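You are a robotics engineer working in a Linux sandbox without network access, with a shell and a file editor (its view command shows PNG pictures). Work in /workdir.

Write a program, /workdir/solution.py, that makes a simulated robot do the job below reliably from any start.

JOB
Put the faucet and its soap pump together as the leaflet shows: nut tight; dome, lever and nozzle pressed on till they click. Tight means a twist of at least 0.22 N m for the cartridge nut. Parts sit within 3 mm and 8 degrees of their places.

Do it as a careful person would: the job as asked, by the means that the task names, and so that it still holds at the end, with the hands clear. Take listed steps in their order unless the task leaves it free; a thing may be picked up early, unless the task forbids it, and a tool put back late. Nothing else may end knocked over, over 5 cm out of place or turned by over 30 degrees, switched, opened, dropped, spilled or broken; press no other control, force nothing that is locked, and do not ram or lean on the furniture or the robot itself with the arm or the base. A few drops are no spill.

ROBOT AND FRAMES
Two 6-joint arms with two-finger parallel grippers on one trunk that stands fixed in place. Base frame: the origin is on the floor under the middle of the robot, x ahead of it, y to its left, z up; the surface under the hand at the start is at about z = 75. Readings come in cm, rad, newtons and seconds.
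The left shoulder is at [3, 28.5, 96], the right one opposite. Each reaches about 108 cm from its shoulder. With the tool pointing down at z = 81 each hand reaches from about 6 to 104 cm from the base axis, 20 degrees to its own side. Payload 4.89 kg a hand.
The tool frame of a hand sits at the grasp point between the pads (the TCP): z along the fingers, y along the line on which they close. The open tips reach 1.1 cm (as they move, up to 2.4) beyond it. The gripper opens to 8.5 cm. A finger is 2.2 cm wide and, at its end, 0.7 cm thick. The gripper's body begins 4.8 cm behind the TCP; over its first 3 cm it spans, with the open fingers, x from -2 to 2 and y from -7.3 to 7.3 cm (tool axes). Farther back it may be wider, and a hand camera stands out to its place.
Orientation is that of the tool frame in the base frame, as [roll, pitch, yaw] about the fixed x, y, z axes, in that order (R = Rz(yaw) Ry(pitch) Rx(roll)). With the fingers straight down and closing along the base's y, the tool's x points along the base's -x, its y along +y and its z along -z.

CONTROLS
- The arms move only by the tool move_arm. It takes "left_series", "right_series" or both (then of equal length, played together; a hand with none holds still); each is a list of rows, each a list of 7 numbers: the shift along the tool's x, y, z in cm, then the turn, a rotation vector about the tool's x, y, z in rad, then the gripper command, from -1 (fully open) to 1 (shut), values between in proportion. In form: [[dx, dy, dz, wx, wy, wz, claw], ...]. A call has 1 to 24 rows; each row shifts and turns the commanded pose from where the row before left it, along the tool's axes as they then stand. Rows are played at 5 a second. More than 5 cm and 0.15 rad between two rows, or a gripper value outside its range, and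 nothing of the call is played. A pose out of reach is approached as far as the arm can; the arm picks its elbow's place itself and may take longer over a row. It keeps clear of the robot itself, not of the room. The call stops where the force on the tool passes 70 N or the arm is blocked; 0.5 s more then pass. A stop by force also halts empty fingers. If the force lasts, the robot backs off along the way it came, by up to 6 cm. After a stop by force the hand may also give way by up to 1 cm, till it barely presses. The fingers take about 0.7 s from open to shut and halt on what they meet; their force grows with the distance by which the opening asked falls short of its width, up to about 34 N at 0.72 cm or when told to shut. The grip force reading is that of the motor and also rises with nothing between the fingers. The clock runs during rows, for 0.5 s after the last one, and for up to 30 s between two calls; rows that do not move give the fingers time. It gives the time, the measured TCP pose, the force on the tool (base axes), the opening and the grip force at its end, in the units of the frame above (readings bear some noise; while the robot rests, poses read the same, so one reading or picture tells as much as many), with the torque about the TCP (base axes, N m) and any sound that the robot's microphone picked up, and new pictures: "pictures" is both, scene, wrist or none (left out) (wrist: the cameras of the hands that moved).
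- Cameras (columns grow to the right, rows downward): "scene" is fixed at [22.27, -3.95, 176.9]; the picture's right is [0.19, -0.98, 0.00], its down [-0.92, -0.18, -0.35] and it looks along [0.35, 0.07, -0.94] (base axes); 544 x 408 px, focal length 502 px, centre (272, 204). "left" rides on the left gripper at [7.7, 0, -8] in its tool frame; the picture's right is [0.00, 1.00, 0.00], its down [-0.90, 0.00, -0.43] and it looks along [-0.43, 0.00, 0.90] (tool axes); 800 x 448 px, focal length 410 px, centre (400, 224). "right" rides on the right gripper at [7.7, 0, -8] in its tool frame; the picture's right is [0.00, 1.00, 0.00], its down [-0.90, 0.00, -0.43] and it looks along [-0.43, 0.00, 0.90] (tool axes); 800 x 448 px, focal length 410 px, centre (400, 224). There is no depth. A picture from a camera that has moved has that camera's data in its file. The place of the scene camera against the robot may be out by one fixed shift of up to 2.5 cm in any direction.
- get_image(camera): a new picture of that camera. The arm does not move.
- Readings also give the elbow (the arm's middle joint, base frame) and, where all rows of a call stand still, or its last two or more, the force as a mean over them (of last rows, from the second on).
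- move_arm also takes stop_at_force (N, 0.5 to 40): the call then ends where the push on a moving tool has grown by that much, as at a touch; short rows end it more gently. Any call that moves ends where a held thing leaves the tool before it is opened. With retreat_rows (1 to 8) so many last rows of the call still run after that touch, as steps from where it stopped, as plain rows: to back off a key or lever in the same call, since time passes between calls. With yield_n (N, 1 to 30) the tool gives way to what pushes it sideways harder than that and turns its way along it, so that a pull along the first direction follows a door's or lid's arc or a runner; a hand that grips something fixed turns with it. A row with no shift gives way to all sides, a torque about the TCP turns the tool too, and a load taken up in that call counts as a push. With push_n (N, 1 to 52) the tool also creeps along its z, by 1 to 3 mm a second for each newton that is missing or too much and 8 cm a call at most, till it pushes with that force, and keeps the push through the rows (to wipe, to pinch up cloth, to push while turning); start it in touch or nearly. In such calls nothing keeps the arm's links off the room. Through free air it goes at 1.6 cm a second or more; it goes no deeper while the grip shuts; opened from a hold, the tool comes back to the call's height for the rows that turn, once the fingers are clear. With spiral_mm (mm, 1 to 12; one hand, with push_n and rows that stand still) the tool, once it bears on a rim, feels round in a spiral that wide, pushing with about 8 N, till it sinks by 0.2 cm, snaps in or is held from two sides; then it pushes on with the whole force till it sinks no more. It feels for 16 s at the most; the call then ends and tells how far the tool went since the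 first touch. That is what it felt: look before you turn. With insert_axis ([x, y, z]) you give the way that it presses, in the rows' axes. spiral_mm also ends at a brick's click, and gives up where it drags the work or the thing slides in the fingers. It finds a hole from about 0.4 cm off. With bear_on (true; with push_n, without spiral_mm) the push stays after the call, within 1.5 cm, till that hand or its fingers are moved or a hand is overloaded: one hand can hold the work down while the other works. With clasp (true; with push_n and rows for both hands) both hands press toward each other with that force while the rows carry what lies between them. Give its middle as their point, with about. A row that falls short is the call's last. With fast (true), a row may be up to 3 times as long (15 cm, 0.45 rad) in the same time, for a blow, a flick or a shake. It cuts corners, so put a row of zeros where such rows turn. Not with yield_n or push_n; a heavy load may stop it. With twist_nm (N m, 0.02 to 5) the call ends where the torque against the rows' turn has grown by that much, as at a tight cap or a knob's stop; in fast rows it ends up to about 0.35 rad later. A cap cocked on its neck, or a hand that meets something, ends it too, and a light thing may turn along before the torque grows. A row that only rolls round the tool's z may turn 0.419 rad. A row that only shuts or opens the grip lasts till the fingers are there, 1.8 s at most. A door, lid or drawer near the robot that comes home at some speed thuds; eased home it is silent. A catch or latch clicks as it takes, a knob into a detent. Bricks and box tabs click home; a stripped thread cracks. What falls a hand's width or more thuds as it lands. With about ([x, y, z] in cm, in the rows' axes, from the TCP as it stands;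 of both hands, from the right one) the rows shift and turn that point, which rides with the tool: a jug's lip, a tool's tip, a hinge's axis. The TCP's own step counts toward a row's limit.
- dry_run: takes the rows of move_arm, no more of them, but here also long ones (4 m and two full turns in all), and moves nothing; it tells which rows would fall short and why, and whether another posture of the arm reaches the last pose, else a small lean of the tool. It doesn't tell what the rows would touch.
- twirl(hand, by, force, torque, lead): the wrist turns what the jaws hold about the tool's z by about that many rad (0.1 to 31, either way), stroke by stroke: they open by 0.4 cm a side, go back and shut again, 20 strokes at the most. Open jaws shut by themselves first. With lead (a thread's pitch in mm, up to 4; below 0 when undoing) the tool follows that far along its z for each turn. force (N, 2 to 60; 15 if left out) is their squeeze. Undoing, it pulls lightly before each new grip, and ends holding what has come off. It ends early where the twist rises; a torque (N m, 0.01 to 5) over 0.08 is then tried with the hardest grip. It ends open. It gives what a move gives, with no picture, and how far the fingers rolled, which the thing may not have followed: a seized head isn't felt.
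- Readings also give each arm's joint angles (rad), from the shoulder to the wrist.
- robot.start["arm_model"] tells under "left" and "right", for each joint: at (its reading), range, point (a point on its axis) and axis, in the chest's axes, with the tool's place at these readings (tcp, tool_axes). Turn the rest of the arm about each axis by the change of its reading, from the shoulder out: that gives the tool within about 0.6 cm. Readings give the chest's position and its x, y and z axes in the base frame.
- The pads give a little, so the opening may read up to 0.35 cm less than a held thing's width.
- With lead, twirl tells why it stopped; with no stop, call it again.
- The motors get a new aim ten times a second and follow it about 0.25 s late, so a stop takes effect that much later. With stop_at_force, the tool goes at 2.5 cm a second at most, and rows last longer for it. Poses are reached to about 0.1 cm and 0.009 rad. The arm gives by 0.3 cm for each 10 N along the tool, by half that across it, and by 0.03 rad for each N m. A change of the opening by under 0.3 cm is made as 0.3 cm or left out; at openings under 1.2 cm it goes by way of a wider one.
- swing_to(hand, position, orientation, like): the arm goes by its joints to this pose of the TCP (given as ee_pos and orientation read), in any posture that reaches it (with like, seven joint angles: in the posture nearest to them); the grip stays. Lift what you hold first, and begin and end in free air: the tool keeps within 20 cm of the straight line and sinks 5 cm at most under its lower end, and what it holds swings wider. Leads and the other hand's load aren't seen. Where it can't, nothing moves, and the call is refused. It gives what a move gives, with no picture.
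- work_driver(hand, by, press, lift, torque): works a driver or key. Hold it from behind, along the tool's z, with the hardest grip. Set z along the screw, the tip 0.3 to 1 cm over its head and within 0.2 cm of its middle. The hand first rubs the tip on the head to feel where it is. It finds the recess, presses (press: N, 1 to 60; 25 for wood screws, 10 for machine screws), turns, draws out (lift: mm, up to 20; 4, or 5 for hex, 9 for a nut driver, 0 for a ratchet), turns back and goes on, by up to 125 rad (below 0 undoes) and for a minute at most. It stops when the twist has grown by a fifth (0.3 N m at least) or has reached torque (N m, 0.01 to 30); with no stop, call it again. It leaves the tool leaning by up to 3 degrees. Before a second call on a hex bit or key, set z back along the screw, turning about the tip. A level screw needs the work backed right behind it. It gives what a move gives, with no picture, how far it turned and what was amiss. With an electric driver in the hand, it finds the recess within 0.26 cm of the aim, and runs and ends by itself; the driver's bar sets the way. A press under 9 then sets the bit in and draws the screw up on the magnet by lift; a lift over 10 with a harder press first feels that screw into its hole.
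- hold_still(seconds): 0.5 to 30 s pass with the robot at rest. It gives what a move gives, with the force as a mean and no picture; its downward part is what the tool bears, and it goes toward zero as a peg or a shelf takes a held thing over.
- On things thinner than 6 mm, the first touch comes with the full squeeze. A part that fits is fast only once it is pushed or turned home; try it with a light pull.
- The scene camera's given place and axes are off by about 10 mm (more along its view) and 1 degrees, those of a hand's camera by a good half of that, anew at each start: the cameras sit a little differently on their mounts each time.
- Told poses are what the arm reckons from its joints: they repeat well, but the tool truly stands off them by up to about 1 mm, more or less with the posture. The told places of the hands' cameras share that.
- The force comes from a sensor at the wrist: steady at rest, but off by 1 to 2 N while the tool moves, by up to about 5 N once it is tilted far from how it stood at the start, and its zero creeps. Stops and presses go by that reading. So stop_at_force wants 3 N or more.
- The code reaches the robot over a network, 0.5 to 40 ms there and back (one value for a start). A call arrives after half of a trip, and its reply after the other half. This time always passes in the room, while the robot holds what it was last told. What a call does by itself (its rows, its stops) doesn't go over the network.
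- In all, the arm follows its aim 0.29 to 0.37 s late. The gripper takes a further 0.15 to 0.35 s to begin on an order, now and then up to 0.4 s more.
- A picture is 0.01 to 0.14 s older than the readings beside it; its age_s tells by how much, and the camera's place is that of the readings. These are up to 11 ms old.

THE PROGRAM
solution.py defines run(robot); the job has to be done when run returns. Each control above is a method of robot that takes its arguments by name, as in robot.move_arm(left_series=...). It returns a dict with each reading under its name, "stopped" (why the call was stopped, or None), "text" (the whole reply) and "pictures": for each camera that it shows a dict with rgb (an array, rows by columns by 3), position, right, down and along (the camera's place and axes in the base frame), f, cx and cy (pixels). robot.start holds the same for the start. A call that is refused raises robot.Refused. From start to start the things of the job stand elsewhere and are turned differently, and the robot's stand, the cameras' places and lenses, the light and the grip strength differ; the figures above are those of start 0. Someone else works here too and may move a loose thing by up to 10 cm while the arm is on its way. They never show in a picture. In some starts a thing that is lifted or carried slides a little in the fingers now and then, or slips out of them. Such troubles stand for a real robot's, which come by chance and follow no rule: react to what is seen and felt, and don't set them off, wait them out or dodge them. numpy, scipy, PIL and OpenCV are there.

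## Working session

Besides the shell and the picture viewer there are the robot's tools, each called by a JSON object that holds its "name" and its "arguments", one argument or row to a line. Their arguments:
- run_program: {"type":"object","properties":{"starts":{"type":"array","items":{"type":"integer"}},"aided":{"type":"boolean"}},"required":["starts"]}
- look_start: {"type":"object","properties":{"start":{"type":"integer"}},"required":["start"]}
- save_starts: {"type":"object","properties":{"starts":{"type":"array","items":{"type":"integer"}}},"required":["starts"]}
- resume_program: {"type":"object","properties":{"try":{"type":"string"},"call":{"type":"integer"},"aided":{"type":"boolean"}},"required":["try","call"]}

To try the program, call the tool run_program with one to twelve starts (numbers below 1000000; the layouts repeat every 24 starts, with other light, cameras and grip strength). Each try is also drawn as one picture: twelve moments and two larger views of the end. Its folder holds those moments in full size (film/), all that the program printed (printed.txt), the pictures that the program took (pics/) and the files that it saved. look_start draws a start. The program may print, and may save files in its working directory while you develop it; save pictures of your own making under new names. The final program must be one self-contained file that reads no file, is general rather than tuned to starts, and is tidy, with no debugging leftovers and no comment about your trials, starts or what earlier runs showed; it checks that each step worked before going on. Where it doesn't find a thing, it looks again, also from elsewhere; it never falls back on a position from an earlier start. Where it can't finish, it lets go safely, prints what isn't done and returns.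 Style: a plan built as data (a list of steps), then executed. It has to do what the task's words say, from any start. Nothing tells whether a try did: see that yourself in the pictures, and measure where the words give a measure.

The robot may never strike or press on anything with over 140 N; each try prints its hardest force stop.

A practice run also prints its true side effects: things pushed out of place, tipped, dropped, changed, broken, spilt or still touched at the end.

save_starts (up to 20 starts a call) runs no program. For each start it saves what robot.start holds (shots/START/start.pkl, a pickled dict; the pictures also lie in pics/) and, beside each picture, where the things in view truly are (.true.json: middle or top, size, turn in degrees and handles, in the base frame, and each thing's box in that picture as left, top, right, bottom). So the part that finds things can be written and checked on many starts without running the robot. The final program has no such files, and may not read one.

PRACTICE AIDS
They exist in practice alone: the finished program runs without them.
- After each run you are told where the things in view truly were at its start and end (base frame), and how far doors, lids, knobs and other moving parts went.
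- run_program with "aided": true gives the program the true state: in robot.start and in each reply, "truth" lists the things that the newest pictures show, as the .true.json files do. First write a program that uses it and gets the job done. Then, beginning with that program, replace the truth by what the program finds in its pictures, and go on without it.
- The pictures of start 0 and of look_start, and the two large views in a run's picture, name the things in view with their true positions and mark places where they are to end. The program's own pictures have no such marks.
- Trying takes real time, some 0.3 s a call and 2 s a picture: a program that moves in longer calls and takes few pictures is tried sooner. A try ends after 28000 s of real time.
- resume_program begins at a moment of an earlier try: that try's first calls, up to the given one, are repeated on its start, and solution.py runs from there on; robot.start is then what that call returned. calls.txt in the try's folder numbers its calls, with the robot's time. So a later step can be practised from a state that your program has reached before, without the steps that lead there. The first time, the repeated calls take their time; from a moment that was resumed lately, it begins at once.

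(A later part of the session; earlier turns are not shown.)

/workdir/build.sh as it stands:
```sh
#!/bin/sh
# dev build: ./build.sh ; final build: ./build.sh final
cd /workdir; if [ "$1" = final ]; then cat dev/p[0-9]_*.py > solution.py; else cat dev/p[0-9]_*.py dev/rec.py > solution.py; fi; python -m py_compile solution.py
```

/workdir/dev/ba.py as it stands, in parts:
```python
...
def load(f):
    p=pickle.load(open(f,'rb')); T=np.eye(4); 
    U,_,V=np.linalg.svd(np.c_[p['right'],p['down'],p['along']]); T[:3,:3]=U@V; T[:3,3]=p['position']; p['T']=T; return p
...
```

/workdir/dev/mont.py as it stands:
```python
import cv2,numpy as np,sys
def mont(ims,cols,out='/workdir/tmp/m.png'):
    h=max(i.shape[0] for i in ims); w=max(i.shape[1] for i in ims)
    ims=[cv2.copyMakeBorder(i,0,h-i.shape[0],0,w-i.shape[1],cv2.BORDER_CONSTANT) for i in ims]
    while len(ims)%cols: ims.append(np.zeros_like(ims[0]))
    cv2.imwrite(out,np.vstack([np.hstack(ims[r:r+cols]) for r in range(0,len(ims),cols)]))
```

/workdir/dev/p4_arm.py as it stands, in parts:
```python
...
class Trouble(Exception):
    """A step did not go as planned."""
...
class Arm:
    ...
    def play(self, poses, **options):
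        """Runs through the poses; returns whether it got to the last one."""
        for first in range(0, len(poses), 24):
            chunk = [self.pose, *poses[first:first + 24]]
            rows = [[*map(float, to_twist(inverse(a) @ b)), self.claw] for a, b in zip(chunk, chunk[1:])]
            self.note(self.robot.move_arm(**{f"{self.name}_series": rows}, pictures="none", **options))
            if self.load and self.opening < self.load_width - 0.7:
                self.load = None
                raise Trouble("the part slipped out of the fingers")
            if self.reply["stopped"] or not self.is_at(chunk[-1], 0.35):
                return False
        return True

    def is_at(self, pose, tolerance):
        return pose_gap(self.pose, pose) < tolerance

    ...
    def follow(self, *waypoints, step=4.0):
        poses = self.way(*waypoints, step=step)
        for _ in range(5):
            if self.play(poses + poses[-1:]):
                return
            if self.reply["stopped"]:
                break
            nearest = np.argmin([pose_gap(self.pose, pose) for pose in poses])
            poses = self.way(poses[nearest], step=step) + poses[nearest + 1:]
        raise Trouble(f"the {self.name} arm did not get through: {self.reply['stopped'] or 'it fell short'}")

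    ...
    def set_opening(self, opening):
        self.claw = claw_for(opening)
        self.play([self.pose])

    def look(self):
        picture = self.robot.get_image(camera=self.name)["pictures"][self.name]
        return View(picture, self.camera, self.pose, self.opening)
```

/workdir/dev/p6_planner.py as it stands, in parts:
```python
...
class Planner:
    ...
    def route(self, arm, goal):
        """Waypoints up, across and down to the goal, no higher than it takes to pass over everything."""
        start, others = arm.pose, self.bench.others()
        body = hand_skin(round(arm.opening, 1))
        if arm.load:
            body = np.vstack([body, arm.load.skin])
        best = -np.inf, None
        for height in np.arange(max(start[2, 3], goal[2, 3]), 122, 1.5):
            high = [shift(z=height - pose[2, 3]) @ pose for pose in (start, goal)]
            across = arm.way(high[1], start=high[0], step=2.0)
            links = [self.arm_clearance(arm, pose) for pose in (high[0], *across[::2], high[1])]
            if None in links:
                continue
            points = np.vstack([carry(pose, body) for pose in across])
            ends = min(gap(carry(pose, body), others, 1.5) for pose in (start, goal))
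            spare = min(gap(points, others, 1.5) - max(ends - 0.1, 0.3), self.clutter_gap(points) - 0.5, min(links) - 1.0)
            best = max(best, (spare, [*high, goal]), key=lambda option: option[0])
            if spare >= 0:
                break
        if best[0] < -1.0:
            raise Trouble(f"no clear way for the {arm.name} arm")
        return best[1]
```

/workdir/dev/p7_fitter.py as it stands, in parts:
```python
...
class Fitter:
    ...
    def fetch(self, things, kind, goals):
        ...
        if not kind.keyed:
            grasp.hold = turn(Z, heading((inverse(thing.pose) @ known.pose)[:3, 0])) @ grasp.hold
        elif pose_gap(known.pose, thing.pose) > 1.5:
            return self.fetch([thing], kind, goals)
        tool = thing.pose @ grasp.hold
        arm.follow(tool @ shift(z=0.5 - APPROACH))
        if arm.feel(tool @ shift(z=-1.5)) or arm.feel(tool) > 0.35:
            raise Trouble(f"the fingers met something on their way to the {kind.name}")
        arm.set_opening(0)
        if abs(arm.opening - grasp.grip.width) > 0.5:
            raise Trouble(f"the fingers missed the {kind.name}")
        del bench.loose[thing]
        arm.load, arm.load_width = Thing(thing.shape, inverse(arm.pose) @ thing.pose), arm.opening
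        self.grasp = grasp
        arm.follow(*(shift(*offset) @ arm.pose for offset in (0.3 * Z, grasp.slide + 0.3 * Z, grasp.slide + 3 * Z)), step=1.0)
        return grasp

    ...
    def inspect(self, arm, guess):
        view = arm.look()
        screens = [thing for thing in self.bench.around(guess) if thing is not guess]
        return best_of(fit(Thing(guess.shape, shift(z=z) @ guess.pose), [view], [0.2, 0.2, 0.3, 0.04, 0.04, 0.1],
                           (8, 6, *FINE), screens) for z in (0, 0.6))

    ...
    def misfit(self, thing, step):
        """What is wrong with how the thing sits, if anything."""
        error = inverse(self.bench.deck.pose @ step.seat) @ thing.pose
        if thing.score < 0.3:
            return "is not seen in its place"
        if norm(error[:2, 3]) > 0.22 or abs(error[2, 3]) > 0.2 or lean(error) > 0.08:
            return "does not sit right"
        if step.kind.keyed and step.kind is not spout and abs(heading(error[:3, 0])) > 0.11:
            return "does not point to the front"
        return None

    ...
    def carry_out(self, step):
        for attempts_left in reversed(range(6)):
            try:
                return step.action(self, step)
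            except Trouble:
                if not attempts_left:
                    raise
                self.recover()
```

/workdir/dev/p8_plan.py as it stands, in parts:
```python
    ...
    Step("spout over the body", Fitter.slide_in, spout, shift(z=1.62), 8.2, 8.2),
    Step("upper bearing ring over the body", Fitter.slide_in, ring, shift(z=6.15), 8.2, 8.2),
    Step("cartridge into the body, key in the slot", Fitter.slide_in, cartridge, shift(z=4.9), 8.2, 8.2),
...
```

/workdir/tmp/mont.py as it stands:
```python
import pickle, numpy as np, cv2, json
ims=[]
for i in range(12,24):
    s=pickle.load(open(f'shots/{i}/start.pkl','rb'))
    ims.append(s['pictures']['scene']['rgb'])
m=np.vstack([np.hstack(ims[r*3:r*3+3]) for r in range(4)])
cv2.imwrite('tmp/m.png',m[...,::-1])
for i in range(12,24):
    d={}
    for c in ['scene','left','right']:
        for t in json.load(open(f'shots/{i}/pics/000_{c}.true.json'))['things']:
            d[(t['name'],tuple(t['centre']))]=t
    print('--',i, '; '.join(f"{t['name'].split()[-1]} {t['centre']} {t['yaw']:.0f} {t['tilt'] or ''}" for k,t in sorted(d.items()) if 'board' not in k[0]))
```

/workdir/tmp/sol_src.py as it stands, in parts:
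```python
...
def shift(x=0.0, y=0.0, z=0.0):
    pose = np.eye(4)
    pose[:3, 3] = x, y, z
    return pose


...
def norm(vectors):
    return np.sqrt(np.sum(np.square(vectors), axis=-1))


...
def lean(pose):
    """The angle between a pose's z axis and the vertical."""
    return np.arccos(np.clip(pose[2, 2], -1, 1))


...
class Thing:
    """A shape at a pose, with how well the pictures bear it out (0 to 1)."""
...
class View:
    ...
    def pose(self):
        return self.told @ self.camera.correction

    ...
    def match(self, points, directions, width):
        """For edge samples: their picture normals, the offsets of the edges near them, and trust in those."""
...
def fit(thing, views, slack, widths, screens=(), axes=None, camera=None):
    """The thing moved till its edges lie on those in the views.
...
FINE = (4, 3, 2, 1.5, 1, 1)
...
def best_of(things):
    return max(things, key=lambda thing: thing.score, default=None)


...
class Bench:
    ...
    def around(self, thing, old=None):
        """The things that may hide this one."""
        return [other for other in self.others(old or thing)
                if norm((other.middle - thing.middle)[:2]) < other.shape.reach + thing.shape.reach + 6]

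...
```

View /workdir/runs/012_start2/film.png

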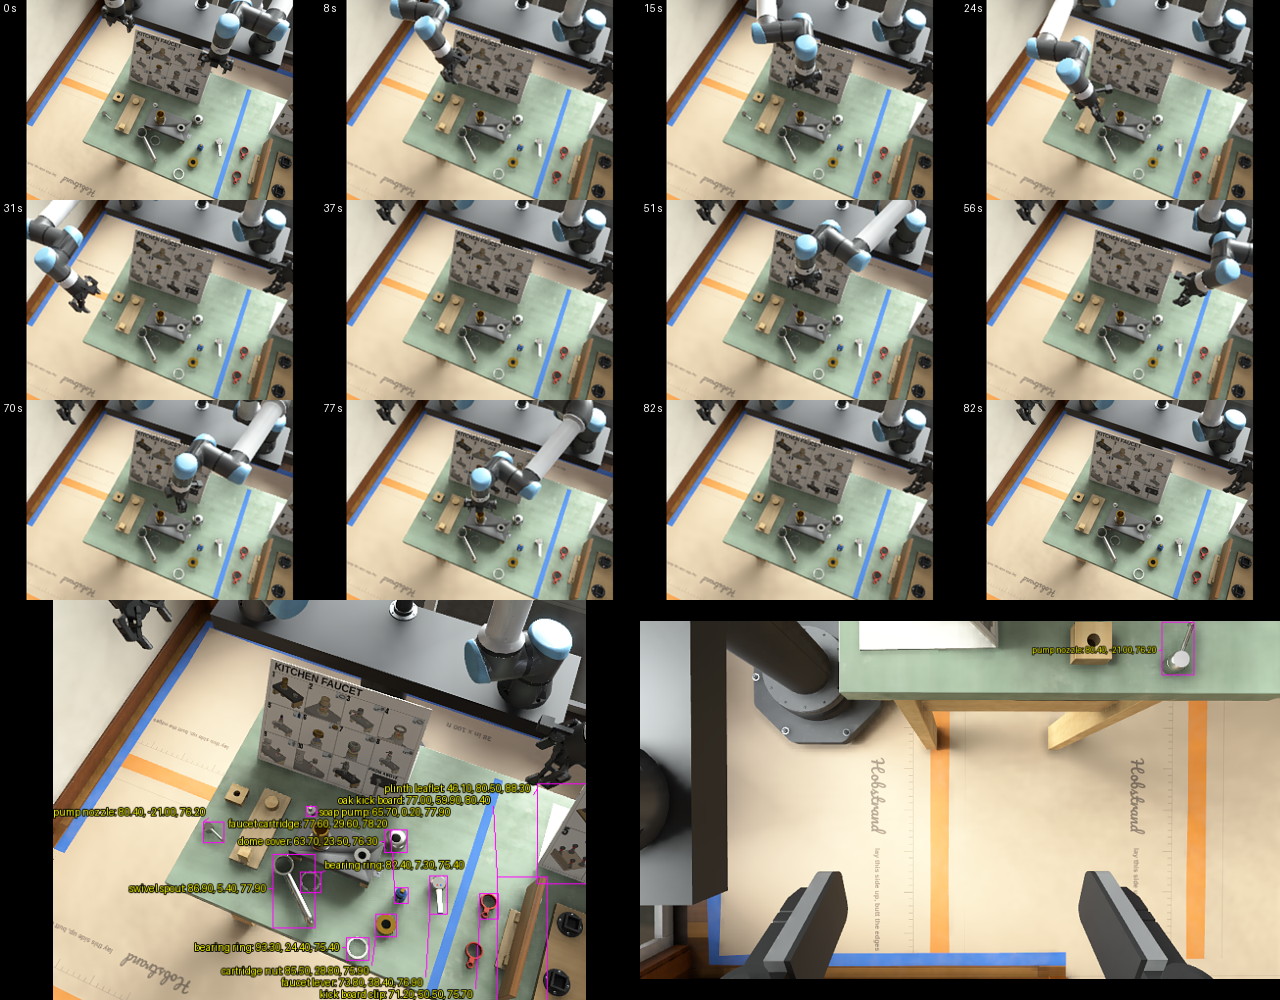

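```bash
cd /workdir/dev; python - <<'E'
import re
def sub(f,a,b):
    s=open(f).read(); assert s.count(a)==1,(f,a,s.count(a)); open(f,'w').write(s.replace(a,b))
sub('p6_planner.py','''        for height in np.arange(max(start[2, 3], goal[2, 3]), 122, 1.5):
            high = [shift(z=height - pose[2, 3]) @ pose for pose in (start, goal)]''','''        for height in np.arange(min(max(start[2, 3], goal[2, 3]), min(start[2, 3], goal[2, 3]) + 9), 122, 1.5):
            high = [shift(z=max(0, height - pose[2, 3])) @ pose for pose in (start, goal)]''')
sub('p4_arm.py','''            if self.load and self.opening < self.load_width - 0.7:
                self.load = None
                raise Trouble("the part slipped out of the fingers")
''','''            if self.load and (self.opening < self.load_width - 0.7 or self.stopped_by("left the tool")):
                self.load = None
                raise Trouble("the part slipped out of the fingers")
''')
sub('p4_arm.py','''    def is_at(self''','''    def stopped_by(self, reason):
        return reason in (self.reply["stopped"] or "")

    def is_at(self''')
sub('p4_arm.py','''            if self.reply["stopped"]:
                break
            nearest''','''            if self.reply["stopped"] and not self.stopped_by("left the tool"):
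                break
            nearest''')
sub('p7_fitter.py','''        arm.set_opening(0)
''','''        seen = fit(thing, [arm.look()], kind.slack, (12, 10, 8, 6, 5, *FINE), bench.around(thing))
        if seen.score < 0.25 or norm((seen.middle - thing.middle)[:2]) > 0.45:
            del bench.loose[thing]
            raise Trouble(f"the {kind.name} is no longer between the fingers")
        arm.set_opening(0)
''')
sub('p7_fitter.py','''        return best_of(fit(Thing(guess.shape, shift(z=z) @ guess.pose), [view], [0.2, 0.2, 0.3, 0.04, 0.04, 0.1],
                           (8, 6, *FINE), screens) for z in (0, 0.6))''','''        seated, raised = (fit(Thing(guess.shape, shift(z=z) @ guess.pose), [view], [0.2, 0.2, 0.3, 0.04, 0.04, 0.1],
                              (8, 6, *FINE), screens) for z in (0, 0.6))
        return raised if raised.score > seated.score + 0.1 else seated''')
sub('p7_fitter.py','norm(error[:2, 3]) > 0.22 or abs(error[2, 3]) > 0.2 or lean(error) > 0.08','norm(error[:2, 3]) > 0.35 or abs(error[2, 3]) > 0.35 or lean(error) > 0.09')
sub('p8_plan.py','shift(z=6.15)','shift(z=6.3)')
sub('p7_fitter.py','reversed(range(6))','reversed(range(3))')
E
cat > summ.py <<'E'
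import sys,glob,re
for d in sorted(glob.glob(f'/workdir/runs/{sys.argv[1]}*'),key=lambda d:int(d.split('start')[1])):
    try: L=open(d+'/dev.txt').read().split('\n')
    except Exception: print(d,'no log'); continue
    calls=open(d+'/calls.txt').read().strip().split('\n')[-1]
    print('==',d.split('/')[-1],calls[:14],'snaps',sum('snap' in l for l in L))
    last=''
    for l in L:
        if 'CHOOSE' in l: last=' '.join(l.split('CHOOSE')[1].split(' at ')[0].split())
        if 'TROUBLE' in l: print('   ',l.replace('TROUBLE ','')[:110],'|',last)
        if 'thud' in l or 'crack' in l: print('   ',l[:6],'heard',re.findall('thud|crack',l))
    err=[l for l in L if re.match(r'^\S*(Error|Refused|Exception)',l)]
    if err: print('    EXC',err[-1][:200])
E
cd ..; ./build.sh
```

```text
(no output)
```

{"name": "run_program", "arguments": {
  "starts": [0,1,2,3,5,6,7,8,9,10,11,12],
  "aided": true
}}

```text
start 0: the program ran to its end; ended at 233 s after 107 calls; force stops 0; side effects: tap spout is still touched; picture: runs/013_start0/film.png
truly, at the start (base frame, cm): bearing ring middle [49.0, -3.9, 75.4], turned -63.0 degrees; bearing ring middle [51.8, -35.0, 75.4], turned -160.0 degrees; swivel spout middle [67.5, 8.0, 78.3], turned -107.0 degrees; faucet cartridge middle [82.8, -29.0, 78.2], turned 67.0 degrees; soap pump middle [48.2, 22.6, 77.9], turned 20.0 degrees; cartridge nut middle [58.3, -7.4, 75.9], turned -45.0 degrees; dome cover middle [60.1, -20.3, 76.3], turned -117.0 degrees; faucet lever middle [74.2, -35.7, 76.9], turned -142.0 degrees; pump nozzle middle [51.8, 3.9, 76.2], turned 97.0 degrees; spout rest middle [65.7, 11.9, 77.5], turned -87.0 degrees; pump block middle [72.0, 25.5, 76.0], turned -90.0 degrees; kick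 board clip middle [55.8, -45.5, 75.7], turned -90.0 degrees; oak kick board middle [63.0, -54.9, 80.4], turned -180.0 degrees; kick board clip middle [68.8, -45.5, 75.7], turned -90.0 degrees
truly, at the end (base frame, cm): bearing ring middle [66.5, -1.5, 83.2], turned -60.0 degrees; bearing ring middle [51.8, -35.0, 75.4], turned -160.0 degrees; swivel spout middle [54.3, 32.8, 78.4], turned 16.0 degrees; faucet cartridge middle [82.8, -29.0, 78.2], turned 67.0 degrees; soap pump middle [48.2, 22.6, 77.9], turned 20.0 degrees; cartridge nut middle [50.5, -12.5, 75.9], turned 14.0 degrees; dome cover middle [60.1, -20.3, 76.3], turned -117.0 degrees; faucet lever middle [74.2, -35.7, 76.9], turned -142.0 degrees; pump nozzle middle [51.8, 3.9, 76.2], turned 97.0 degrees; spout rest middle [65.7, 11.9, 77.5], turned -87.0 degrees; pump block middle [72.0, 25.5, 76.0], turned -90.0 degrees; oak kick board middle [63.0, -54.9, 80.4], turned -180.0 degrees; kick board clip middle [55.8, -45.5, 75.7], turned -90.0 degrees; board rest middle [63.0, -54.2, 76.3], turned 180.0 degrees; kick board clip middle [68.8, -45.5, 75.7], turned -90.0 degrees; faucet leaflet middle [92.9, 0.1, 88.3], turned -97.0 degrees
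<run_path>.Trouble: the held part could not be made out

start 1: the program ran to its end; ended at 586 s after 231 calls; force stops 0; side effects: none; picture: runs/013_start1/film.png
truly, at the start (base frame, cm): bearing ring middle [37.7, -14.4, 75.4], turned 147.0 degrees; bearing ring middle [38.0, -36.0, 75.4], turned -5.0 degrees; swivel spout middle [43.7, 23.7, 78.6], turned -86.0 degrees; faucet cartridge middle [63.9, -9.7, 78.2], turned 45.0 degrees; soap pump middle [70.1, 8.2, 77.9], turned -24.0 degrees; cartridge nut middle [45.0, 1.4, 75.9], turned 40.0 degrees; dome cover middle [51.1, -19.8, 76.3], turned -112.0 degrees; faucet lever middle [72.5, -29.1, 76.9], turned -142.0 degrees; pump nozzle middle [47.8, 33.2, 76.2], turned 12.0 degrees; spout rest middle [56.0, 20.5, 77.5], turned -90.0 degrees; pump block middle [62.0, 30.5, 76.0], turned -90.0 degrees; faucet leaflet middle [82.9, 0.0, 88.3], turned -90.0 degrees; kick board clip middle [58.8, -40.5, 75.7], turned -90.0 degrees; oak kick board middle [53.0, -49.9, 80.4], turned -180.0 degrees; kick board clip middle [45.8, -40.5, 75.7], turned -90.0 degrees
truly, at the end (base frame, cm): bearing ring middle [56.5, 3.5, 83.2], turned 150.0 degrees; bearing ring middle [56.5, 3.4, 88.7], turned 25.0 degrees; swivel spout middle [49.1, 3.5, 87.7], turned -90.0 degrees; soap pump middle [56.5, -7.5, 83.1], turned -30.0 degrees; dome cover middle [56.5, 3.5, 90.4], turned -83.0 degrees; faucet lever middle [53.4, 3.4, 94.0], turned -89.0 degrees; pump nozzle middle [54.2, -7.4, 85.8], turned -91.0 degrees; oak kick board middle [53.0, -49.9, 80.4], turned -180.0 degrees; board rest middle [53.0, -49.2, 76.3], turned 180.0 degrees; kick board clip middle [45.8, -40.5, 75.7], turned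 -90.0 degrees; kick board clip middle [58.8, -40.5, 75.7], turned -90.0 degrees; pump block middle [62.0, 30.5, 76.0], turned -90.0 degrees; cabinet floor panel middle [53.0, -70.5, 76.9], turned -90.0 degrees; spout rest middle [56.0, 20.5, 77.5], turned -90.0 degrees

start 2: the program ran to its end; ended at 138 s after 54 calls; force stops 0; side effects: none; picture: runs/013_start2/film.png
truly, at the start (base frame, cm): bearing ring middle [82.4, 7.3, 75.4], turned 26.0 degrees; bearing ring middle [93.3, 24.4, 75.4], turned -3.0 degrees; swivel spout middle [86.9, 5.4, 77.9], turned 139.0 degrees; faucet cartridge middle [77.6, 29.6, 78.2], turned 85.0 degrees; soap pump middle [65.7, 0.2, 77.9], turned -133.0 degrees; cartridge nut middle [85.5, 28.8, 75.9], turned 57.0 degrees; dome cover middle [63.7, 23.5, 76.3], turned -22.0 degrees; faucet lever middle [73.8, 38.4, 76.9], turned 108.0 degrees; pump nozzle middle [80.4, -21.0, 76.2], turned 160.0 degrees; faucet leaflet middle [45.2, 0.0, 88.3], turned 91.0 degrees; pump block middle [68.0, -20.5, 76.0], turned 90.0 degrees
truly, at the end (base frame, cm): bearing ring middle [82.4, 7.3, 75.4], turned 26.0 degrees; bearing ring middle [93.3, 24.4, 75.4], turned -3.0 degrees; swivel spout middle [86.9, 5.4, 77.9], turned 139.0 degrees; faucet cartridge middle [77.6, 29.6, 78.2], turned 85.0 degrees; soap pump middle [65.7, 0.2, 77.9], turned -133.0 degrees; cartridge nut middle [85.5, 28.8, 75.9], turned 57.0 degrees; dome cover middle [63.7, 23.5, 76.3], turned -22.0 degrees; faucet lever middle [73.8, 38.4, 76.9], turned 108.0 degrees; pump nozzle middle [80.4, -21.0, 76.2], turned 160.0 degrees; kick board clip middle [84.2, 50.5, 75.7], turned 90.0 degrees; oak kick board middle [77.0,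 59.9, 80.4], turned 0.0 degrees
<run_path>.Trouble: no clear way for the left arm

start 3: the program ran to its end; ended at 59 s after 34 calls; force stops 0; side effects: none; picture: runs/013_start3/film.png
truly, at the start (base frame, cm): bearing ring middle [58.8, -30.5, 75.4], turned 115.0 degrees; bearing ring middle [59.0, -43.2, 75.4], turned 165.0 degrees; swivel spout middle [52.9, 10.3, 77.9], turned -70.0 degrees; faucet cartridge middle [76.6, -44.1, 78.2], turned -138.0 degrees; soap pump middle [75.2, -18.5, 77.9], turned -25.0 degrees; cartridge nut middle [67.1, -44.5, 75.9], turned 85.0 degrees; dome cover middle [53.5, -19.1, 76.3], turned 105.0 degrees; faucet lever middle [86.5, -48.2, 76.9], turned 28.0 degrees; pump nozzle middle [76.5, -8.8, 76.2], turned 173.0 degrees; spout rest middle [66.0, 0.5, 77.5], turned -90.0 degrees; pump block middle [72.0, 10.5, 76.0], turned -90.0 degrees; kick board clip middle [55.9, -60.5, 75.7], turned -90.0 degrees; kick board clip middle [68.9, -60.5, 75.7], turned -90.0 degrees; oak kick board middle [63.0, -69.9, 80.4], turned -180.0 degrees
truly, at the end (base frame, cm): bearing ring middle [58.8, -30.5, 75.4], turned 115.0 degrees; bearing ring middle [59.0, -43.2, 75.4], turned 165.0 degrees; swivel spout middle [52.9, 10.3, 77.9], turned -70.0 degrees; faucet cartridge middle [76.6, -44.1, 78.2], turned -138.0 degrees; soap pump middle [75.2, -18.5, 77.9], turned -25.0 degrees; cartridge nut middle [67.1, -44.5, 75.9], turned 85.0 degrees; dome cover middle [53.5, -19.1, 76.3], turned 105.0 degrees; faucet lever middle [86.5, -48.2, 76.9], turned 28.0 degrees; pump nozzle middle [76.5, -8.8, 76.2], turned 173.0 degrees; pump block middle [72.0, 10.5, 76.0], turned -90.0 degrees; spout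 rest middle [66.0, 0.5, 77.5], turned -90.0 degrees; kick board clip middle [55.9, -60.5, 75.7], turned -90.0 degrees; faucet leaflet middle [92.9, -20.0, 88.3], turned -90.0 degrees; oak kick board middle [63.0, -69.9, 80.4], turned -180.0 degrees; kick board clip middle [68.9, -60.5, 75.7], turned -90.0 degrees; board rest middle [63.0, -69.2, 76.3], turned -180.0 degrees
<run_path>.Trouble: no clear way for the left arm

start 5: the program ran to its end; ended at 569 s after 212 calls; force stops 0; side effects: none; picture: runs/013_start5/film.png
truly, at the start (base frame, cm): bearing ring middle [50.7, -3.9, 75.4], turned -140.0 degrees; bearing ring middle [42.3, 11.9, 75.4], turned 104.0 degrees; swivel spout middle [73.1, 10.9, 77.9], turned -174.0 degrees; faucet cartridge middle [52.2, 5.4, 78.2], turned 1.0 degrees; soap pump middle [48.0, 37.4, 77.9], turned -179.0 degrees; cartridge nut middle [86.9, -32.2, 75.9], turned 74.0 degrees; dome cover middle [52.0, -19.3, 76.3], turned 168.0 degrees; faucet lever middle [65.2, -19.3, 76.9], turned -86.0 degrees; pump nozzle middle [49.0, 16.1, 76.2], turned 169.0 degrees; kick board clip middle [63.8, -35.5, 75.7], turned -90.0 degrees; kick board clip middle [50.8, -35.5, 75.7], turned -90.0 degrees; oak kick board middle [58.0, -44.9, 80.4], turned -180.0 degrees; spout rest middle [61.0, 25.5, 77.5], turned -90.0 degrees; board rest middle [58.0, -44.2, 76.3], turned 180.0 degrees; pump block middle [67.0, 35.5, 76.0], turned -90.0 degrees; faucet leaflet middle [89.2, 7.8, 88.3], turned -88.0 degrees
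truly, at the end (base frame, cm): bearing ring middle [61.5, 8.5, 88.7], turned -141.0 degrees; bearing ring middle [61.5, 8.5, 83.2], turned 106.0 degrees; swivel spout middle [54.1, 8.5, 87.6], turned -90.0 degrees; soap pump middle [61.5, -2.5, 83.1], turned 169.0 degrees; dome cover middle [61.5, 8.5, 90.4], turned -165.0 degrees; faucet lever middle [58.4, 8.5, 94.0], turned -91.0 degrees; pump nozzle middle [59.2, -2.6, 85.8], turned -89.0 degrees; oak kick board middle [58.0, -44.9, 80.4], turned -180.0 degrees; board rest middle [58.0, -44.2, 76.3], turned 180.0 degrees; kick board clip middle [50.8, -35.5, 75.7], turned -90.0 degrees; kick board clip middle [63.8, -35.5, 75.7], turned -90.0 degrees; pump block middle [67.0, 35.5, 76.0], turned -90.0 degrees; cabinet floor panel middle [58.0, -65.5, 76.9], turned -90.0 degrees; spout rest middle [61.0, 25.5, 77.5], turned -90.0 degrees

start 6: the program ran to its end; ended at 307 s after 136 calls; force stops 0; side effects: none; picture: runs/013_start6/film.png
truly, at the start (base frame, cm): bearing ring middle [65.8, -22.8, 75.4], turned 99.0 degrees; bearing ring middle [80.7, -17.3, 75.4], turned 159.0 degrees; swivel spout middle [70.0, 21.0, 80.4], turned -86.0 degrees; faucet cartridge middle [56.8, 10.6, 78.2], turned -34.0 degrees; soap pump middle [65.3, 12.2, 77.9], turned 142.0 degrees; cartridge nut middle [56.8, -10.8, 75.9], turned 0.0 degrees; dome cover middle [85.1, -38.3, 76.3], turned -117.0 degrees; faucet lever middle [80.6, -26.5, 76.9], turned -105.0 degrees; pump nozzle middle [81.0, -2.7, 76.2], turned -173.0 degrees; spout rest middle [70.3, 21.0, 77.5], turned -86.0 degrees; kick board clip middle [60.8, -40.5, 75.7], turned -90.0 degrees; oak kick board middle [68.0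, -49.9, 80.4], turned -180.0 degrees; pump block middle [77.0, 30.5, 76.0], turned -90.0 degrees
truly, at the end (base frame, cm): bearing ring middle [71.6, 3.5, 83.2], turned 120.0 degrees; bearing ring middle [71.5, 3.5, 88.7], turned -172.0 degrees; swivel spout middle [64.1, 3.5, 87.6], turned -90.0 degrees; faucet cartridge middle [71.3, 3.5, 90.2], turned -90.0 degrees; soap pump middle [65.3, 12.2, 77.9], turned 142.0 degrees; cartridge nut middle [56.8, -10.8, 75.9], turned 0.0 degrees; dome cover middle [85.1, -38.3, 76.3], turned -117.0 degrees; faucet lever middle [80.6, -26.5, 76.9], turned -105.0 degrees; pump nozzle middle [81.0, -2.7, 76.2], turned -173.0 degrees; spout rest middle [70.4, 20.9, 77.5], turned -87.0 degrees; faucet leaflet middle [100.4, -0.6, 88.3], turned -89.0 degrees; oak kick board middle [68.0, -49.9, 80.4], turned -180.0 degrees; kick board clip middle [60.8, -40.5, 75.7], turned -90.0 degrees; board rest middle [68.0, -49.2, 76.3], turned 180.0 degrees; pump block middle [77.0, 30.5, 76.0], turned -90.0 degrees; kick board clip middle [73.8, -40.5, 75.7], turned -90.0 degrees
<run_path>.Trouble: no clear way for the left arm

start 7: the program ran to its end; ended at 478 s after 230 calls; force stops 0; side effects: none; picture: runs/013_start7/film.png
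truly, at the start (base frame, cm): bearing ring middle [62.0, -2.1, 75.4], turned 142.0 degrees; bearing ring middle [64.1, -25.0, 75.4], turned -138.0 degrees; swivel spout middle [63.0, 1.0, 77.9], turned 7.0 degrees; faucet cartridge middle [54.7, -21.2, 78.2], turned 11.0 degrees; soap pump middle [66.6, 32.9, 77.9], turned -111.0 degrees; cartridge nut middle [79.2, -16.5, 75.9], turned -73.0 degrees; dome cover middle [83.3, 5.8, 76.3], turned 121.0 degrees; faucet lever middle [89.2, -28.4, 76.9], turned -35.0 degrees; pump nozzle middle [53.0, 15.4, 76.2], turned -12.0 degrees; kick board clip middle [60.8, -40.5, 75.7], turned -90.0 degrees
truly, at the end (base frame, cm): bearing ring middle [71.4, 3.5, 88.7], turned 143.0 degrees; bearing ring middle [71.5, 3.5, 83.2], turned -120.0 degrees; swivel spout middle [64.1, 3.5, 87.6], turned -90.0 degrees; faucet cartridge middle [51.0, -23.7, 76.3], turned -66.0 degrees; soap pump middle [66.6, 32.9, 77.9], turned -111.0 degrees; cartridge nut middle [79.2, -16.5, 75.9], turned -73.0 degrees; dome cover middle [83.3, 5.8, 76.3], turned 121.0 degrees; faucet lever middle [89.2, -28.4, 76.9], turned -35.0 degrees; pump nozzle middle [53.0, 15.4, 76.2], turned -12.0 degrees; oak kick board middle [68.0, -49.9, 80.4], turned -180.0 degrees; kick board clip middle [60.8, -40.5, 75.7], turned -90.0 degrees; board rest middle [68.0, -49.2, 76.3], turned 180.0 degrees; spout rest middle [71.0, 20.5, 77.5], turned -90.0 degrees; faucet leaflet middle [99.5, 2.2, 88.3], turned -87.0 degrees; kick board clip middle [73.8, -40.5, 75.7], turned -90.0 degrees
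<run_path>.Trouble: the cartridge was not found

start 8: the program ran to its end; ended at 390 s after 187 calls; force stops 0; side effects: none; picture: runs/013_start8/film.png
truly, at the start (base frame, cm): bearing ring middle [52.2, -29.6, 75.4], turned -142.0 degrees; bearing ring middle [55.8, -19.5, 75.4], turned -141.0 degrees; swivel spout middle [54.2, 2.7, 77.9], turned -162.0 degrees; faucet cartridge middle [46.9, -7.0, 78.2], turned -33.0 degrees; soap pump middle [75.7, -4.0, 77.9], turned 20.0 degrees; cartridge nut middle [74.7, -23.0, 75.9], turned 67.0 degrees; dome cover middle [62.2, -32.3, 76.3], turned 56.0 degrees; faucet lever middle [51.0, -44.7, 76.9], turned 61.0 degrees; pump nozzle middle [46.7, 3.5, 76.2], turned -136.0 degrees; oak kick board middle [63.0, -64.9, 80.4], turned -180.0 degrees; spout rest middle [66.8, 6.7, 77.5], turned -92.0 degrees; kick board clip middle [55.8, -55.5, 75.7], turned -90.0 degrees; kick board clip middle [68.8, -55.5, 75.7], turned -90.0 degrees; pump block middle [72.0, 15.5, 76.0], turned -90.0 degrees; board rest middle [63.0, -64.2, 76.3], turned 180.0 degrees
truly, at the end (base frame, cm): bearing ring middle [66.4, -11.5, 88.7], turned -112.0 degrees; swivel spout middle [59.1, -11.5, 87.6], turned -90.0 degrees; faucet cartridge middle [66.2, -11.5, 90.2], turned -92.0 degrees; soap pump middle [75.7, -4.0, 77.9], turned 20.0 degrees; cartridge nut middle [74.7, -23.0, 75.9], turned 67.0 degrees; dome cover middle [62.2, -32.3, 76.3], turned 56.0 degrees; pump nozzle middle [46.7, 3.5, 76.2], turned -136.0 degrees; faucet leaflet middle [94.5, -14.0, 88.3], turned -87.0 degrees; spout rest middle [67.2, 6.6, 77.5], turned -91.0 degrees; kick board clip middle [68.8, -55.5, 75.7],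 turned -90.0 degrees; pump block middle [72.0, 15.5, 76.0], turned -90.0 degrees; board rest middle [63.0, -64.2, 76.3], turned 180.0 degrees; oak kick board middle [63.0, -64.9, 80.4], turned -180.0 degrees
<run_path>.Trouble: the cartridge nut is no longer between the fingers

start 9: the program ran to its end; ended at 288 s after 129 calls; force stops 0; side effects: none; picture: runs/013_start9/film.png
truly, at the start (base frame, cm): bearing ring middle [63.3, 5.8, 75.4], turned 120.0 degrees; bearing ring middle [81.8, 7.3, 75.4], turned 48.0 degrees; swivel spout middle [81.8, -15.5, 78.6], turned 123.0 degrees; faucet cartridge middle [95.2, -3.8, 78.2], turned -18.0 degrees; soap pump middle [79.3, -30.2, 77.9], turned -136.0 degrees; cartridge nut middle [81.7, 33.0, 75.9], turned -120.0 degrees; dome cover middle [63.6, 29.1, 76.3], turned -66.0 degrees; faucet lever middle [75.1, 20.7, 76.9], turned 80.0 degrees; pump nozzle middle [65.6, -9.0, 76.2], turned 59.0 degrees; kick board clip middle [71.2, 40.5, 75.7], turned 90.0 degrees; oak kick board middle [77.0, 49.9, 80.4], turned 0.0 degrees; kick board clip middle [84.2, 40.5, 75.7], turned 90.0 degrees; faucet leaflet middle [45.3, -1.6, 88.3], turned 90.0 degrees; board rest middle [77.0, 49.2, 76.3], turned 0.0 degrees; pump block middle [68.0, -30.5, 76.0], turned 90.0 degrees
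truly, at the end (base frame, cm): bearing ring middle [73.4, -3.5, 83.2], turned 90.0 degrees; bearing ring middle [73.6, -3.5, 88.7], turned -161.0 degrees; swivel spout middle [80.9, -3.5, 87.6], turned 90.0 degrees; faucet cartridge middle [91.4, 8.3, 78.2], turned -31.0 degrees; soap pump middle [79.3, -30.2, 77.9], turned -136.0 degrees; cartridge nut middle [81.7, 33.0, 75.9], turned -120.0 degrees; dome cover middle [63.6, 29.1, 76.3], turned -66.0 degrees; faucet lever middle [75.1, 20.7, 76.9], turned 80.0 degrees; pump nozzle middle [65.6, -9.0, 76.2], turned 59.0 degrees; kick board clip middle [84.2, 40.5, 75.7], turned 90.0 degrees; pump block middle [68.0, -30.5, 76.0], turned 90.0 degrees
<run_path>.Trouble: no clear way for the left arm

start 10: the program ran to its end; ended at 197 s after 79 calls; force stops 0; side effects: none; picture: runs/013_start10/film.png
truly, at the start (base frame, cm): bearing ring middle [46.0, -9.1, 75.4], turned -55.0 degrees; bearing ring middle [94.0, -33.2, 75.4], turned 48.0 degrees; swivel spout middle [58.7, 3.7, 78.3], turned 165.0 degrees; faucet cartridge middle [73.3, -20.3, 78.2], turned 87.0 degrees; soap pump middle [76.9, 11.0, 77.9], turned -51.0 degrees; cartridge nut middle [54.3, -29.2, 75.9], turned -68.0 degrees; dome cover middle [56.5, -19.1, 76.3], turned 93.0 degrees; faucet lever middle [72.1, -30.6, 76.9], turned 90.0 degrees; pump nozzle middle [52.1, 20.2, 76.2], turned 150.0 degrees; pump block middle [72.0, 20.5, 76.0], turned -90.0 degrees; spout rest middle [58.4, 5.6, 77.5], turned -58.0 degrees; kick board clip middle [55.8, -50.5, 75.7], turned -90.0 degrees
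truly, at the end (base frame, cm): bearing ring middle [66.5, -6.5, 83.2], turned -54.0 degrees; bearing ring middle [94.0, -33.2, 75.4], turned 48.0 degrees; swivel spout middle [59.1, -6.5, 87.6], turned -90.0 degrees; faucet cartridge middle [73.3, -20.3, 78.2], turned 87.0 degrees; soap pump middle [76.9, 11.0, 77.9], turned -51.0 degrees; cartridge nut middle [54.3, -29.2, 75.9], turned -68.0 degrees; dome cover middle [56.5, -19.1, 76.3], turned 93.0 degrees; faucet lever middle [72.1, -30.6, 76.9], turned 90.0 degrees; pump nozzle middle [52.1, 20.2, 76.2], turned 150.0 degrees; spout rest middle [58.4, 5.6, 77.5], turned -58.0 degrees; faucet leaflet middle [95.0, -0.4, 88.3], turned -92.0 degrees; oak kick board middle [63.0, -59.9, 80.4], turned -180.0 degrees; kick board clip middle [55.8, -50.5, 75.7], turned -90.0 degrees; pump block middle [72.0, 20.5, 76.0], turned -90.0 degrees; board rest middle [63.0, -59.2, 76.3], turned -180.0 degrees; kick board clip middle [68.8, -50.5, 75.7], turned -90.0 degrees
<run_path>.Trouble: no clear way for the left arm

start 11: the program ran to its end; ended at 587 s after 220 calls; force stops 0; side effects: none; picture: runs/013_start11/film.png
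truly, at the start (base frame, cm): bearing ring middle [44.2, 4.3, 75.4], turned -88.0 degrees; bearing ring middle [49.3, -18.0, 75.4], turned 45.0 degrees; swivel spout middle [52.0, 21.1, 78.6], turned 91.0 degrees; faucet cartridge middle [36.8, -16.2, 78.2], turned -58.0 degrees; soap pump middle [68.3, 34.4, 77.9], turned 40.0 degrees; cartridge nut middle [64.0, -17.1, 75.9], turned 115.0 degrees; dome cover middle [59.6, -26.9, 76.3], turned -148.0 degrees; faucet lever middle [46.6, -4.8, 76.9], turned 104.0 degrees; pump nozzle middle [41.8, 29.1, 76.2], turned -168.0 degrees; pump block middle [62.0, 30.5, 76.0], turned -90.0 degrees; spout rest middle [47.2, 18.7, 77.5], turned -95.0 degrees; faucet leaflet middle [83.3, 1.7, 88.3], turned -92.0 degrees
truly, at the end (base frame, cm): bearing ring middle [56.5, 3.5, 83.2], turned -91.0 degrees; bearing ring middle [56.5, 3.5, 88.7], turned 45.0 degrees; swivel spout middle [49.1, 3.8, 87.6], turned -92.0 degrees; soap pump middle [56.5, -7.4, 83.1], turned 32.0 degrees; dome cover middle [56.5, 3.5, 90.4], turned -119.0 degrees; faucet lever middle [53.4, 3.6, 94.0], turned -91.0 degrees; pump nozzle middle [54.2, -7.6, 85.8], turned -87.0 degrees; oak kick board middle [53.0, -49.9, 80.4], turned -180.0 degrees; board rest middle [53.0, -49.2, 76.3], turned 180.0 degrees; kick board clip middle [45.8, -40.5, 75.7], turned -90.0 degrees; kick board clip middle [58.8, -40.5, 75.7], turned -90.0 degrees; pump block middle [62.0, 30.5, 76.0], turned -90.0 degrees; cabinet floor panel middle [53.0, -70.5, 76.9], turned -90.0 degrees; spout rest middle [47.2, 18.7, 77.5], turned -95.0 degrees

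start 12: the program ran to its end; ended at 620 s after 266 calls; force stops 0; side effects: none; picture: runs/013_start12/film.png
truly, at the start (base frame, cm): bearing ring middle [43.0, 11.4, 75.4], turned -64.0 degrees; bearing ring middle [37.6, -18.3, 75.4], turned -161.0 degrees; swivel spout middle [51.3, 21.5, 80.4], turned -89.0 degrees; faucet cartridge middle [44.7, -9.0, 78.2], turned 66.0 degrees; soap pump middle [60.0, 14.2, 77.9], turned 111.0 degrees; cartridge nut middle [42.4, -27.0, 75.9], turned 55.0 degrees; dome cover middle [46.3, 0.6, 76.3], turned -74.0 degrees; faucet lever middle [59.3, -27.4, 76.9], turned 18.0 degrees; pump nozzle middle [45.0, 31.1, 76.2], turned -127.0 degrees; pump block middle [62.0, 30.5, 76.0], turned -90.0 degrees; spout rest middle [51.7, 21.6, 77.5], turned -89.0 degrees
truly, at the end (base frame, cm): bearing ring middle [56.5, 3.5, 88.7], turned -33.0 degrees; bearing ring middle [56.5, 3.5, 83.2], turned -162.0 degrees; swivel spout middle [49.1, 3.4, 87.6], turned -89.0 degrees; faucet cartridge middle [56.3, 3.5, 90.2], turned -89.0 degrees; soap pump middle [60.0, 14.2, 77.9], turned 111.0 degrees; dome cover middle [56.5, 3.5, 90.4], turned -104.0 degrees; faucet lever middle [68.1, 2.6, 76.4], turned 34.0 degrees; pump nozzle middle [45.0, 31.1, 76.2], turned -127.0 degrees; oak kick board middle [53.0, -49.9, 80.4], turned -180.0 degrees; board rest middle [53.0, -49.2, 76.3], turned 180.0 degrees; kick board clip middle [45.8, -40.5, 75.7], turned -90.0 degrees; kick board clip middle [58.8, -40.5, 75.7], turned -90.0 degrees; spout rest middle [51.7, 21.6, 77.5], turned -89.0 degrees; faucet leaflet middle [84.2, -3.2, 88.3], turned -87.0 degrees; cabinet floor panel middle [53.0, -70.5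, 76.9], turned -90.0 degrees
<run_path>.Trouble: the lever was not found
```

```bash
cd /workdir/dev; python summ.py 013
```

```text
== 013_start0 107 232.7 s ge snaps 0
    [66] the cartridge nut is no longer between the fingers | cartridge nut right cost 3.5
    [104] the held part could not be made out | spout left cost 7.7
    [107] the held part could not be made out | spout left cost 7.7
== 013_start1 231 586.5 s mo snaps 3
== 013_start2 54 137.7 s get snaps 0
    [46] no clear way for the left arm | bearing ring left cost 3.8
    [50] no clear way for the left arm | bearing ring left cost 3.8
    [54] no clear way for the left arm | bearing ring left cost 3.8
== 013_start3 34 59.1 s get_ snaps 0
    [34] no clear way for the left arm | 
== 013_start5 212 569.1 s mo snaps 3
== 013_start6 136 307.0 s mo snaps 0
    [70] the part slipped out of the fingers | spout left cost 3.5
    [135] no clear way for the left arm | cartridge nut right cost 3.0
    [136] no clear way for the left arm | cartridge nut right cost 3.0
== 013_start7 230 478.2 s ge snaps 0
    [68] the part slipped out of the fingers | spout right cost 8.2
    [151] the part slipped out of the fingers | cartridge right cost 2.9
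    [192] the cartridge was not found | cartridge right cost 2.9
    [230] the cartridge was not found | cartridge right cost 2.9
== 013_start8 187 389.6 s ge snaps 0
    [87] the spout does not go into its place | spout right cost 3.3
    [165] the cartridge nut is no longer between the fingers | cartridge nut right cost 5.3
    [176] the cartridge nut is no longer between the fingers | cartridge nut right cost 5.2
    [187] the cartridge nut is no longer between the fingers | cartridge nut right cost 5.2
== 013_start9 129 287.9 s ge snaps 0
    [120] no clear way for the left arm | cartridge left cost 5.5
    [125] no clear way for the left arm | cartridge left cost 5.5
    [129] no clear way for the left arm | cartridge left cost 5.5
== 013_start10 79 196.8 s mov snaps 0
    [78] no clear way for the left arm | bearing ring right cost 4.3
    [79] no clear way for the left arm | bearing ring right cost 4.3
== 013_start11 220 586.9 s mo snaps 3
== 013_start12 266 619.7 s ge snaps 2
    [187]  heard ['thud']
    [187] the part slipped out of the fingers | lever right cost 2.7
    [228] the lever was not found | lever right cost 2.7
    [266] the lever was not found | lever right cost 2.7
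```

```bash
cd /workdir/dev; cat > slips.py <<'E'
from util import *
for d in sorted(glob.glob(f'/workdir/runs/{sys.argv[1]}*')):
    log=pickle.load(open(d+'/log.pkl','rb'))
    for i,(n,k,r) in enumerate(log):
        if 'left the tool' in (r.get('stopped') or ''):
            h='left' if 'left_series' in k else 'right'
            j=max(j for j in range(i) if log[j][0]=='move_arm' and len(log[j][1].get(h+'_series',[]))==1)
            g=log[j][2]
            print(d.split('/')[-1],i,h,'grip at',g[h+'_ee_pos'],'w',g[h+'_grip_width'],'lost at',r[h+'_ee_pos'],'dt',round(r['time_s']-g['time_s'],1),'w',r[h+'_grip_width'],r['stopped'][:18],r.get('heard'))
E
python slips.py 01[23]; grep -n -A3 "NUT" ../runs/013_start8/dev.txt | sed -n 1,200p | grep -E "^\d*|NUT" | grep -E "\[16[0-9]\]|\[176\]" | cut -c1-170; grep -E "^\[(8[0-7])\]" ../runs/013_start8/dev.txt | cut -c1-330;  grep -E "^\[(6[0-6]|10[0-7])\]" ../runs/013_start0/dev.txt | cut -c1-170
```

```text
012_start22 67 right grip at [62.41, 4.81, 78.46] w 2.08 lost at [62.5, 4.73, 97.18] dt 3.5 w 0.0 stopped in row 5 ( None
012_start22 87 left grip at [61.26, 4.74, 81.64] w 0.0 lost at [60.61, 5.3, 83.98] dt 1.0 w 0.0 stopped in row 3 ( None
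012_start7 138 left grip at [71.45, 3.56, 90.78] w 5.15 lost at [71.44, 3.52, 93.76] dt 4.5 w 3.04 stopped in row 11  None
013_start12 187 right grip at [58.45, -24.38, 77.76] w 3.77 lost at [57.7, -13.92, 98.73] dt 5.0 w 0.0 stopped in row 12  thud
013_start6 70 left grip at [77.26, 21.43, 79.72] w 4.99 lost at [77.34, 21.57, 83.18] dt 2.3 w 2.76 stopped in row 6 ( None
013_start7 68 right grip at [61.89, 8.39, 79.12] w 5.18 lost at [61.3, 8.3, 82.13] dt 2.7 w 0.0 stopped in row 6 ( None
013_start7 151 right grip at [54.63, -20.89, 81.18] w 2.21 lost at [54.93, -20.52, 97.66] dt 3.3 w 0.0 stopped in row 5 ( None
146:[161]   fit NUT 0.92 moved [ 0.12 -0.02  0.  ] [ 0. -0.  0.] in deck [-8.22 11.47 -7.01]
147-[163] move_arm r 13 {'stop_at_force': 5.0} pos [74.73, -22.94, 78.97] F [-0.3, -0.7, 0.3] w 6.26 0.1 
148-[164] move_arm r 5 {'stop_at_force': 5.0} pos [74.67, -22.96, 77.43] F [0.7, 0.8, -0.5] w 6.26 0.2 
149:[165]   fit NUT 0.0 moved [0. 0. 0.] [0. 0. 0.] in deck [-8.22 11.47 -7.01]
150-[165] TROUBLE the cartridge nut is no longer between the fingers
156:[176]   fit NUT 0.0 moved [0. 0. 0.] [0. 0. 0.] in deck [-8.19 11.44 -6.99]
157-[176] TROUBLE the cartridge nut is no longer between the fingers
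[81]   fit SPOUT 0.41 moved [-0.22 -0.   -0.08] [-0.1  1.6 -0.3] in deck [-0.25 -0.02  8.98]
[81]   fit SPOUT 0.36 moved [-0.12  0.01 -0.12] [-0.3  0.3 -0.5] in deck [-0.2  -0.02  8.33]
[81]   fit SPOUT 0.38 moved [ 0.18  0.01 -0.12] [ 0.4 -2.8 -0.8] in deck [0.72 0.16 8.88]
[81]   fit SPOUT 0.36 moved [-0.31 -0.05 -0.05] [-0.2  0.8 -0.7] in deck [-0.92 -0.24  9.06]
[81]   fit SPOUT 0.35 moved [-0.41 -0.07 -0.02] [-0.2  1.4  0. ] in deck [-0.55 -0.1   7.84]
[81]   fit SPOUT 0.34 moved [-0.18 -0.01 -0.03] [-0.4  2.1 -1.7] in deck [0.31 0.13 8.38]
[81]   fit SPOUT 0.36 moved [-0.03  0.09  0.12] [ 0.4 -0.  -0.5] in deck [-0.69 -0.11  8.63]
[81]   fit DECK 0.71 moved [ 0.04  0.   -0.  ] [ 0.  0. -0.] in deck [ 0.04  0.   -0.  ]
[83] move_arm r 3 {'stop_at_force': 5.0} pos [66.34, -11.45, 96.03] F [0.2, 0.1, -2.5] w 5.2 33.2 
[84] move_arm r 18 {'stop_at_force': 5.0} pos [66.32, -11.46, 95.69] F [0.4, 0.2, -2.5] w 5.2 33.8 stopped in row 3 (right hand): touch
[85] move_arm r 12 {'push_n': 9, 'insert_axis': [0.06595209443502249, 0.005580448120490628, 0.9978071857019313], 'spiral_mm': 3} pos [66.08, -11.62, 94.56] F [-0.7, -1.0, -2.5] w 5.2 33.9 the right tool went since the first touch: [-0.2, -0.17, -1.06] / stopped in row 12 (right hand): it sank and bears again, or is held from two
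[86] move_arm r 14 {'stop_at_force': 5.0} pos [66.07, -11.63, 94.56] F [-0.7, -1.0, -2.4] w 5.2 33.5 stopped in row 2 (right hand): touch
[87] TROUBLE the spout does not go into its place
[60]   fit RING 0.84 moved [-0.09  0.01  0.15] [ 0.4 -0.6  0. ] in deck [ 0.09 -0.01  0.95]
[60]   fit RING 0.8 moved [-0.11 -0.01 -0.06] [ 0.7  0.  -0. ] in deck [0.11 0.01 1.34]
[60] CHOOSE cartridge nut right cost 3.5 at [58.36 -7.39 74.99] open 1.4 tilt 0.0 spin -180.0 slide [-0.7  0. ] cpu 0.7
[60] CHOOSE cartridge nut right cost 3.5 at [58.36 -7.39 74.99] open 1.4 tilt 0.0 spin -180.0 slide [-0.7  0. ] cpu 0.9
[62]   fit NUT 0.91 moved [-0.03 -0.02 -0.  ] [0. 0. 0.] in deck [ 8.26  5.91 -7.01]
[62]   fit DOME 0.64 moved [-0.02 -0.06  0.  ] [-0. -0.  0.] in deck [ 6.43 18.81 -6.99]
[64] move_arm r 13 {'stop_at_force': 5.0} pos [58.42, -7.35, 78.92] F [-0.1, 0.0, 0.5] w 6.24 0.1 
[65] move_arm r 5 {'stop_at_force': 5.0} pos [58.31, -7.38, 77.46] F [0.2, -0.4, 0.9] w 6.24 0.2 
[66]   fit NUT 0.07 moved [-0.01  0.06 -0.  ] [-0. -0. -0.] in deck [ 8.27  5.85 -7.01]
[66] TROUBLE the cartridge nut is no longer between the fingers
[102]   fit SPOUT 0.26 moved [ 0.02 -0.02  0.07] [0.4 0.2 0.1] in deck [ 0.05 -0.02  8.98]
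[102]   fit SPOUT 0.25 moved [ 0.23  0.   -0.05] [ 0.7 -2.5 -0.7] in deck [0.24 0.   8.26]
[102]   fit SPOUT 0.23 moved [-0.11 -0.07 -0.  ] [-0.5  2.7 -2.2] in deck [0.5 0.1 8.9]
[102]   fit SPOUT 0.28 moved [ 0.52  0.16 -0.1 ] [ 1.2 -3.9 -0.3] in deck [-0.02  0.    8.83]
[102]   fit SPOUT 0.2 moved [ 0.43  0.06 -0.13] [ 0.8 -2.9  0.1] in deck [0.43 0.06 7.59]
[102]   fit SPOUT 0.19 moved [ 0.08 -0.02 -0.27] [-0.2  0.6 -1.4] in deck [0.67 0.15 8.03]
[102]   fit SPOUT 0.24 moved [0.3  0.13 0.05] [ 1.  -1.8 -0.1] in deck [-0.27 -0.04  8.38]
[102]   fit DECK 0.79 moved [ 0.04 -0.01  0.02] [ 0. -0.  0.] in deck [ 0.04 -0.01  0.02]
[104]   fit SPOUT 0.23 moved [ 0.05  0.05 -0.04] [ 0.4 -0.9  0.9] in deck [0.09 0.02 9.12]
[104]   fit SPOUT 0.2 moved [ 0.09  0.03 -0.02] [-0.  -0.6 -0.5] in deck [ 0.07 -0.01  8.54]
[104]   fit SPOUT 0.22 moved [-0.18 -0.12  0.01] [-0.9  1.7 -0.6] in deck [0.42 0.02 9.11]
[104]   fit SPOUT 0.23 moved [0.12 0.08 0.23] [ 1.1 -2.5  2. ] in deck [-0.41 -0.11  9.45]
[104]   fit SPOUT 0.23 moved [ 0.4   0.14 -0.2 ] [ 0.8 -2.4 -1.4] in deck [0.32 0.07 7.76]
[104]   fit SPOUT 0.24 moved [ 0.42  0.03 -0.26] [ 0.8 -2.6 -0.3] in deck [0.97 0.15 8.24]
[104]   fit SPOUT 0.18 moved [0.41 0.13 0.01] [ 0.9 -2.1  0.2] in deck [-0.18 -0.08  8.62]
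[104] TROUBLE the held part could not be made out
[107]   fit SPOUT 0.15 moved [0.1  0.07 0.01] [ 0.6 -1.8  1.2] in deck [ 10.16 -27.83  -3.83]
[107]   fit SPOUT 0.12 moved [ 0.2   0.07 -0.05] [ 0.1 -1.9 -1.1] in deck [ 10.11 -27.96  -4.48]
[107]   fit SPOUT 0.11 moved [-0.08 -0.01 -0.07] [ 0.5 -0.5 -0.4] in deck [ 10.26 -27.5   -4.07]
[107]   fit SPOUT 0.16 moved [-0.01  0.01  0.3 ] [ 0.3 -1.1  1. ] in deck [ 10.07 -28.45  -3.32]
[107]   fit SPOUT 0.12 moved [ 0.38  0.15 -0.09] [ 0.5 -2.1 -0.7] in deck [ 10.04 -27.96  -5.13]
[107]   fit SPOUT 0.11 moved [ 0.01  0.02 -0.18] [ 0.9 -1.5  0.2] in deck [ 10.17 -27.62  -4.76]
[107]   fit SPOUT 0.1 moved [ 0.32  0.18 -0.1 ] [ 1.2 -2.4  0.2] in deck [  9.95 -28.36  -4.36]
[107] TROUBLE the held part could not be made out
[107] Traceback (most recent call last):grep: warning: stray \ before d
```

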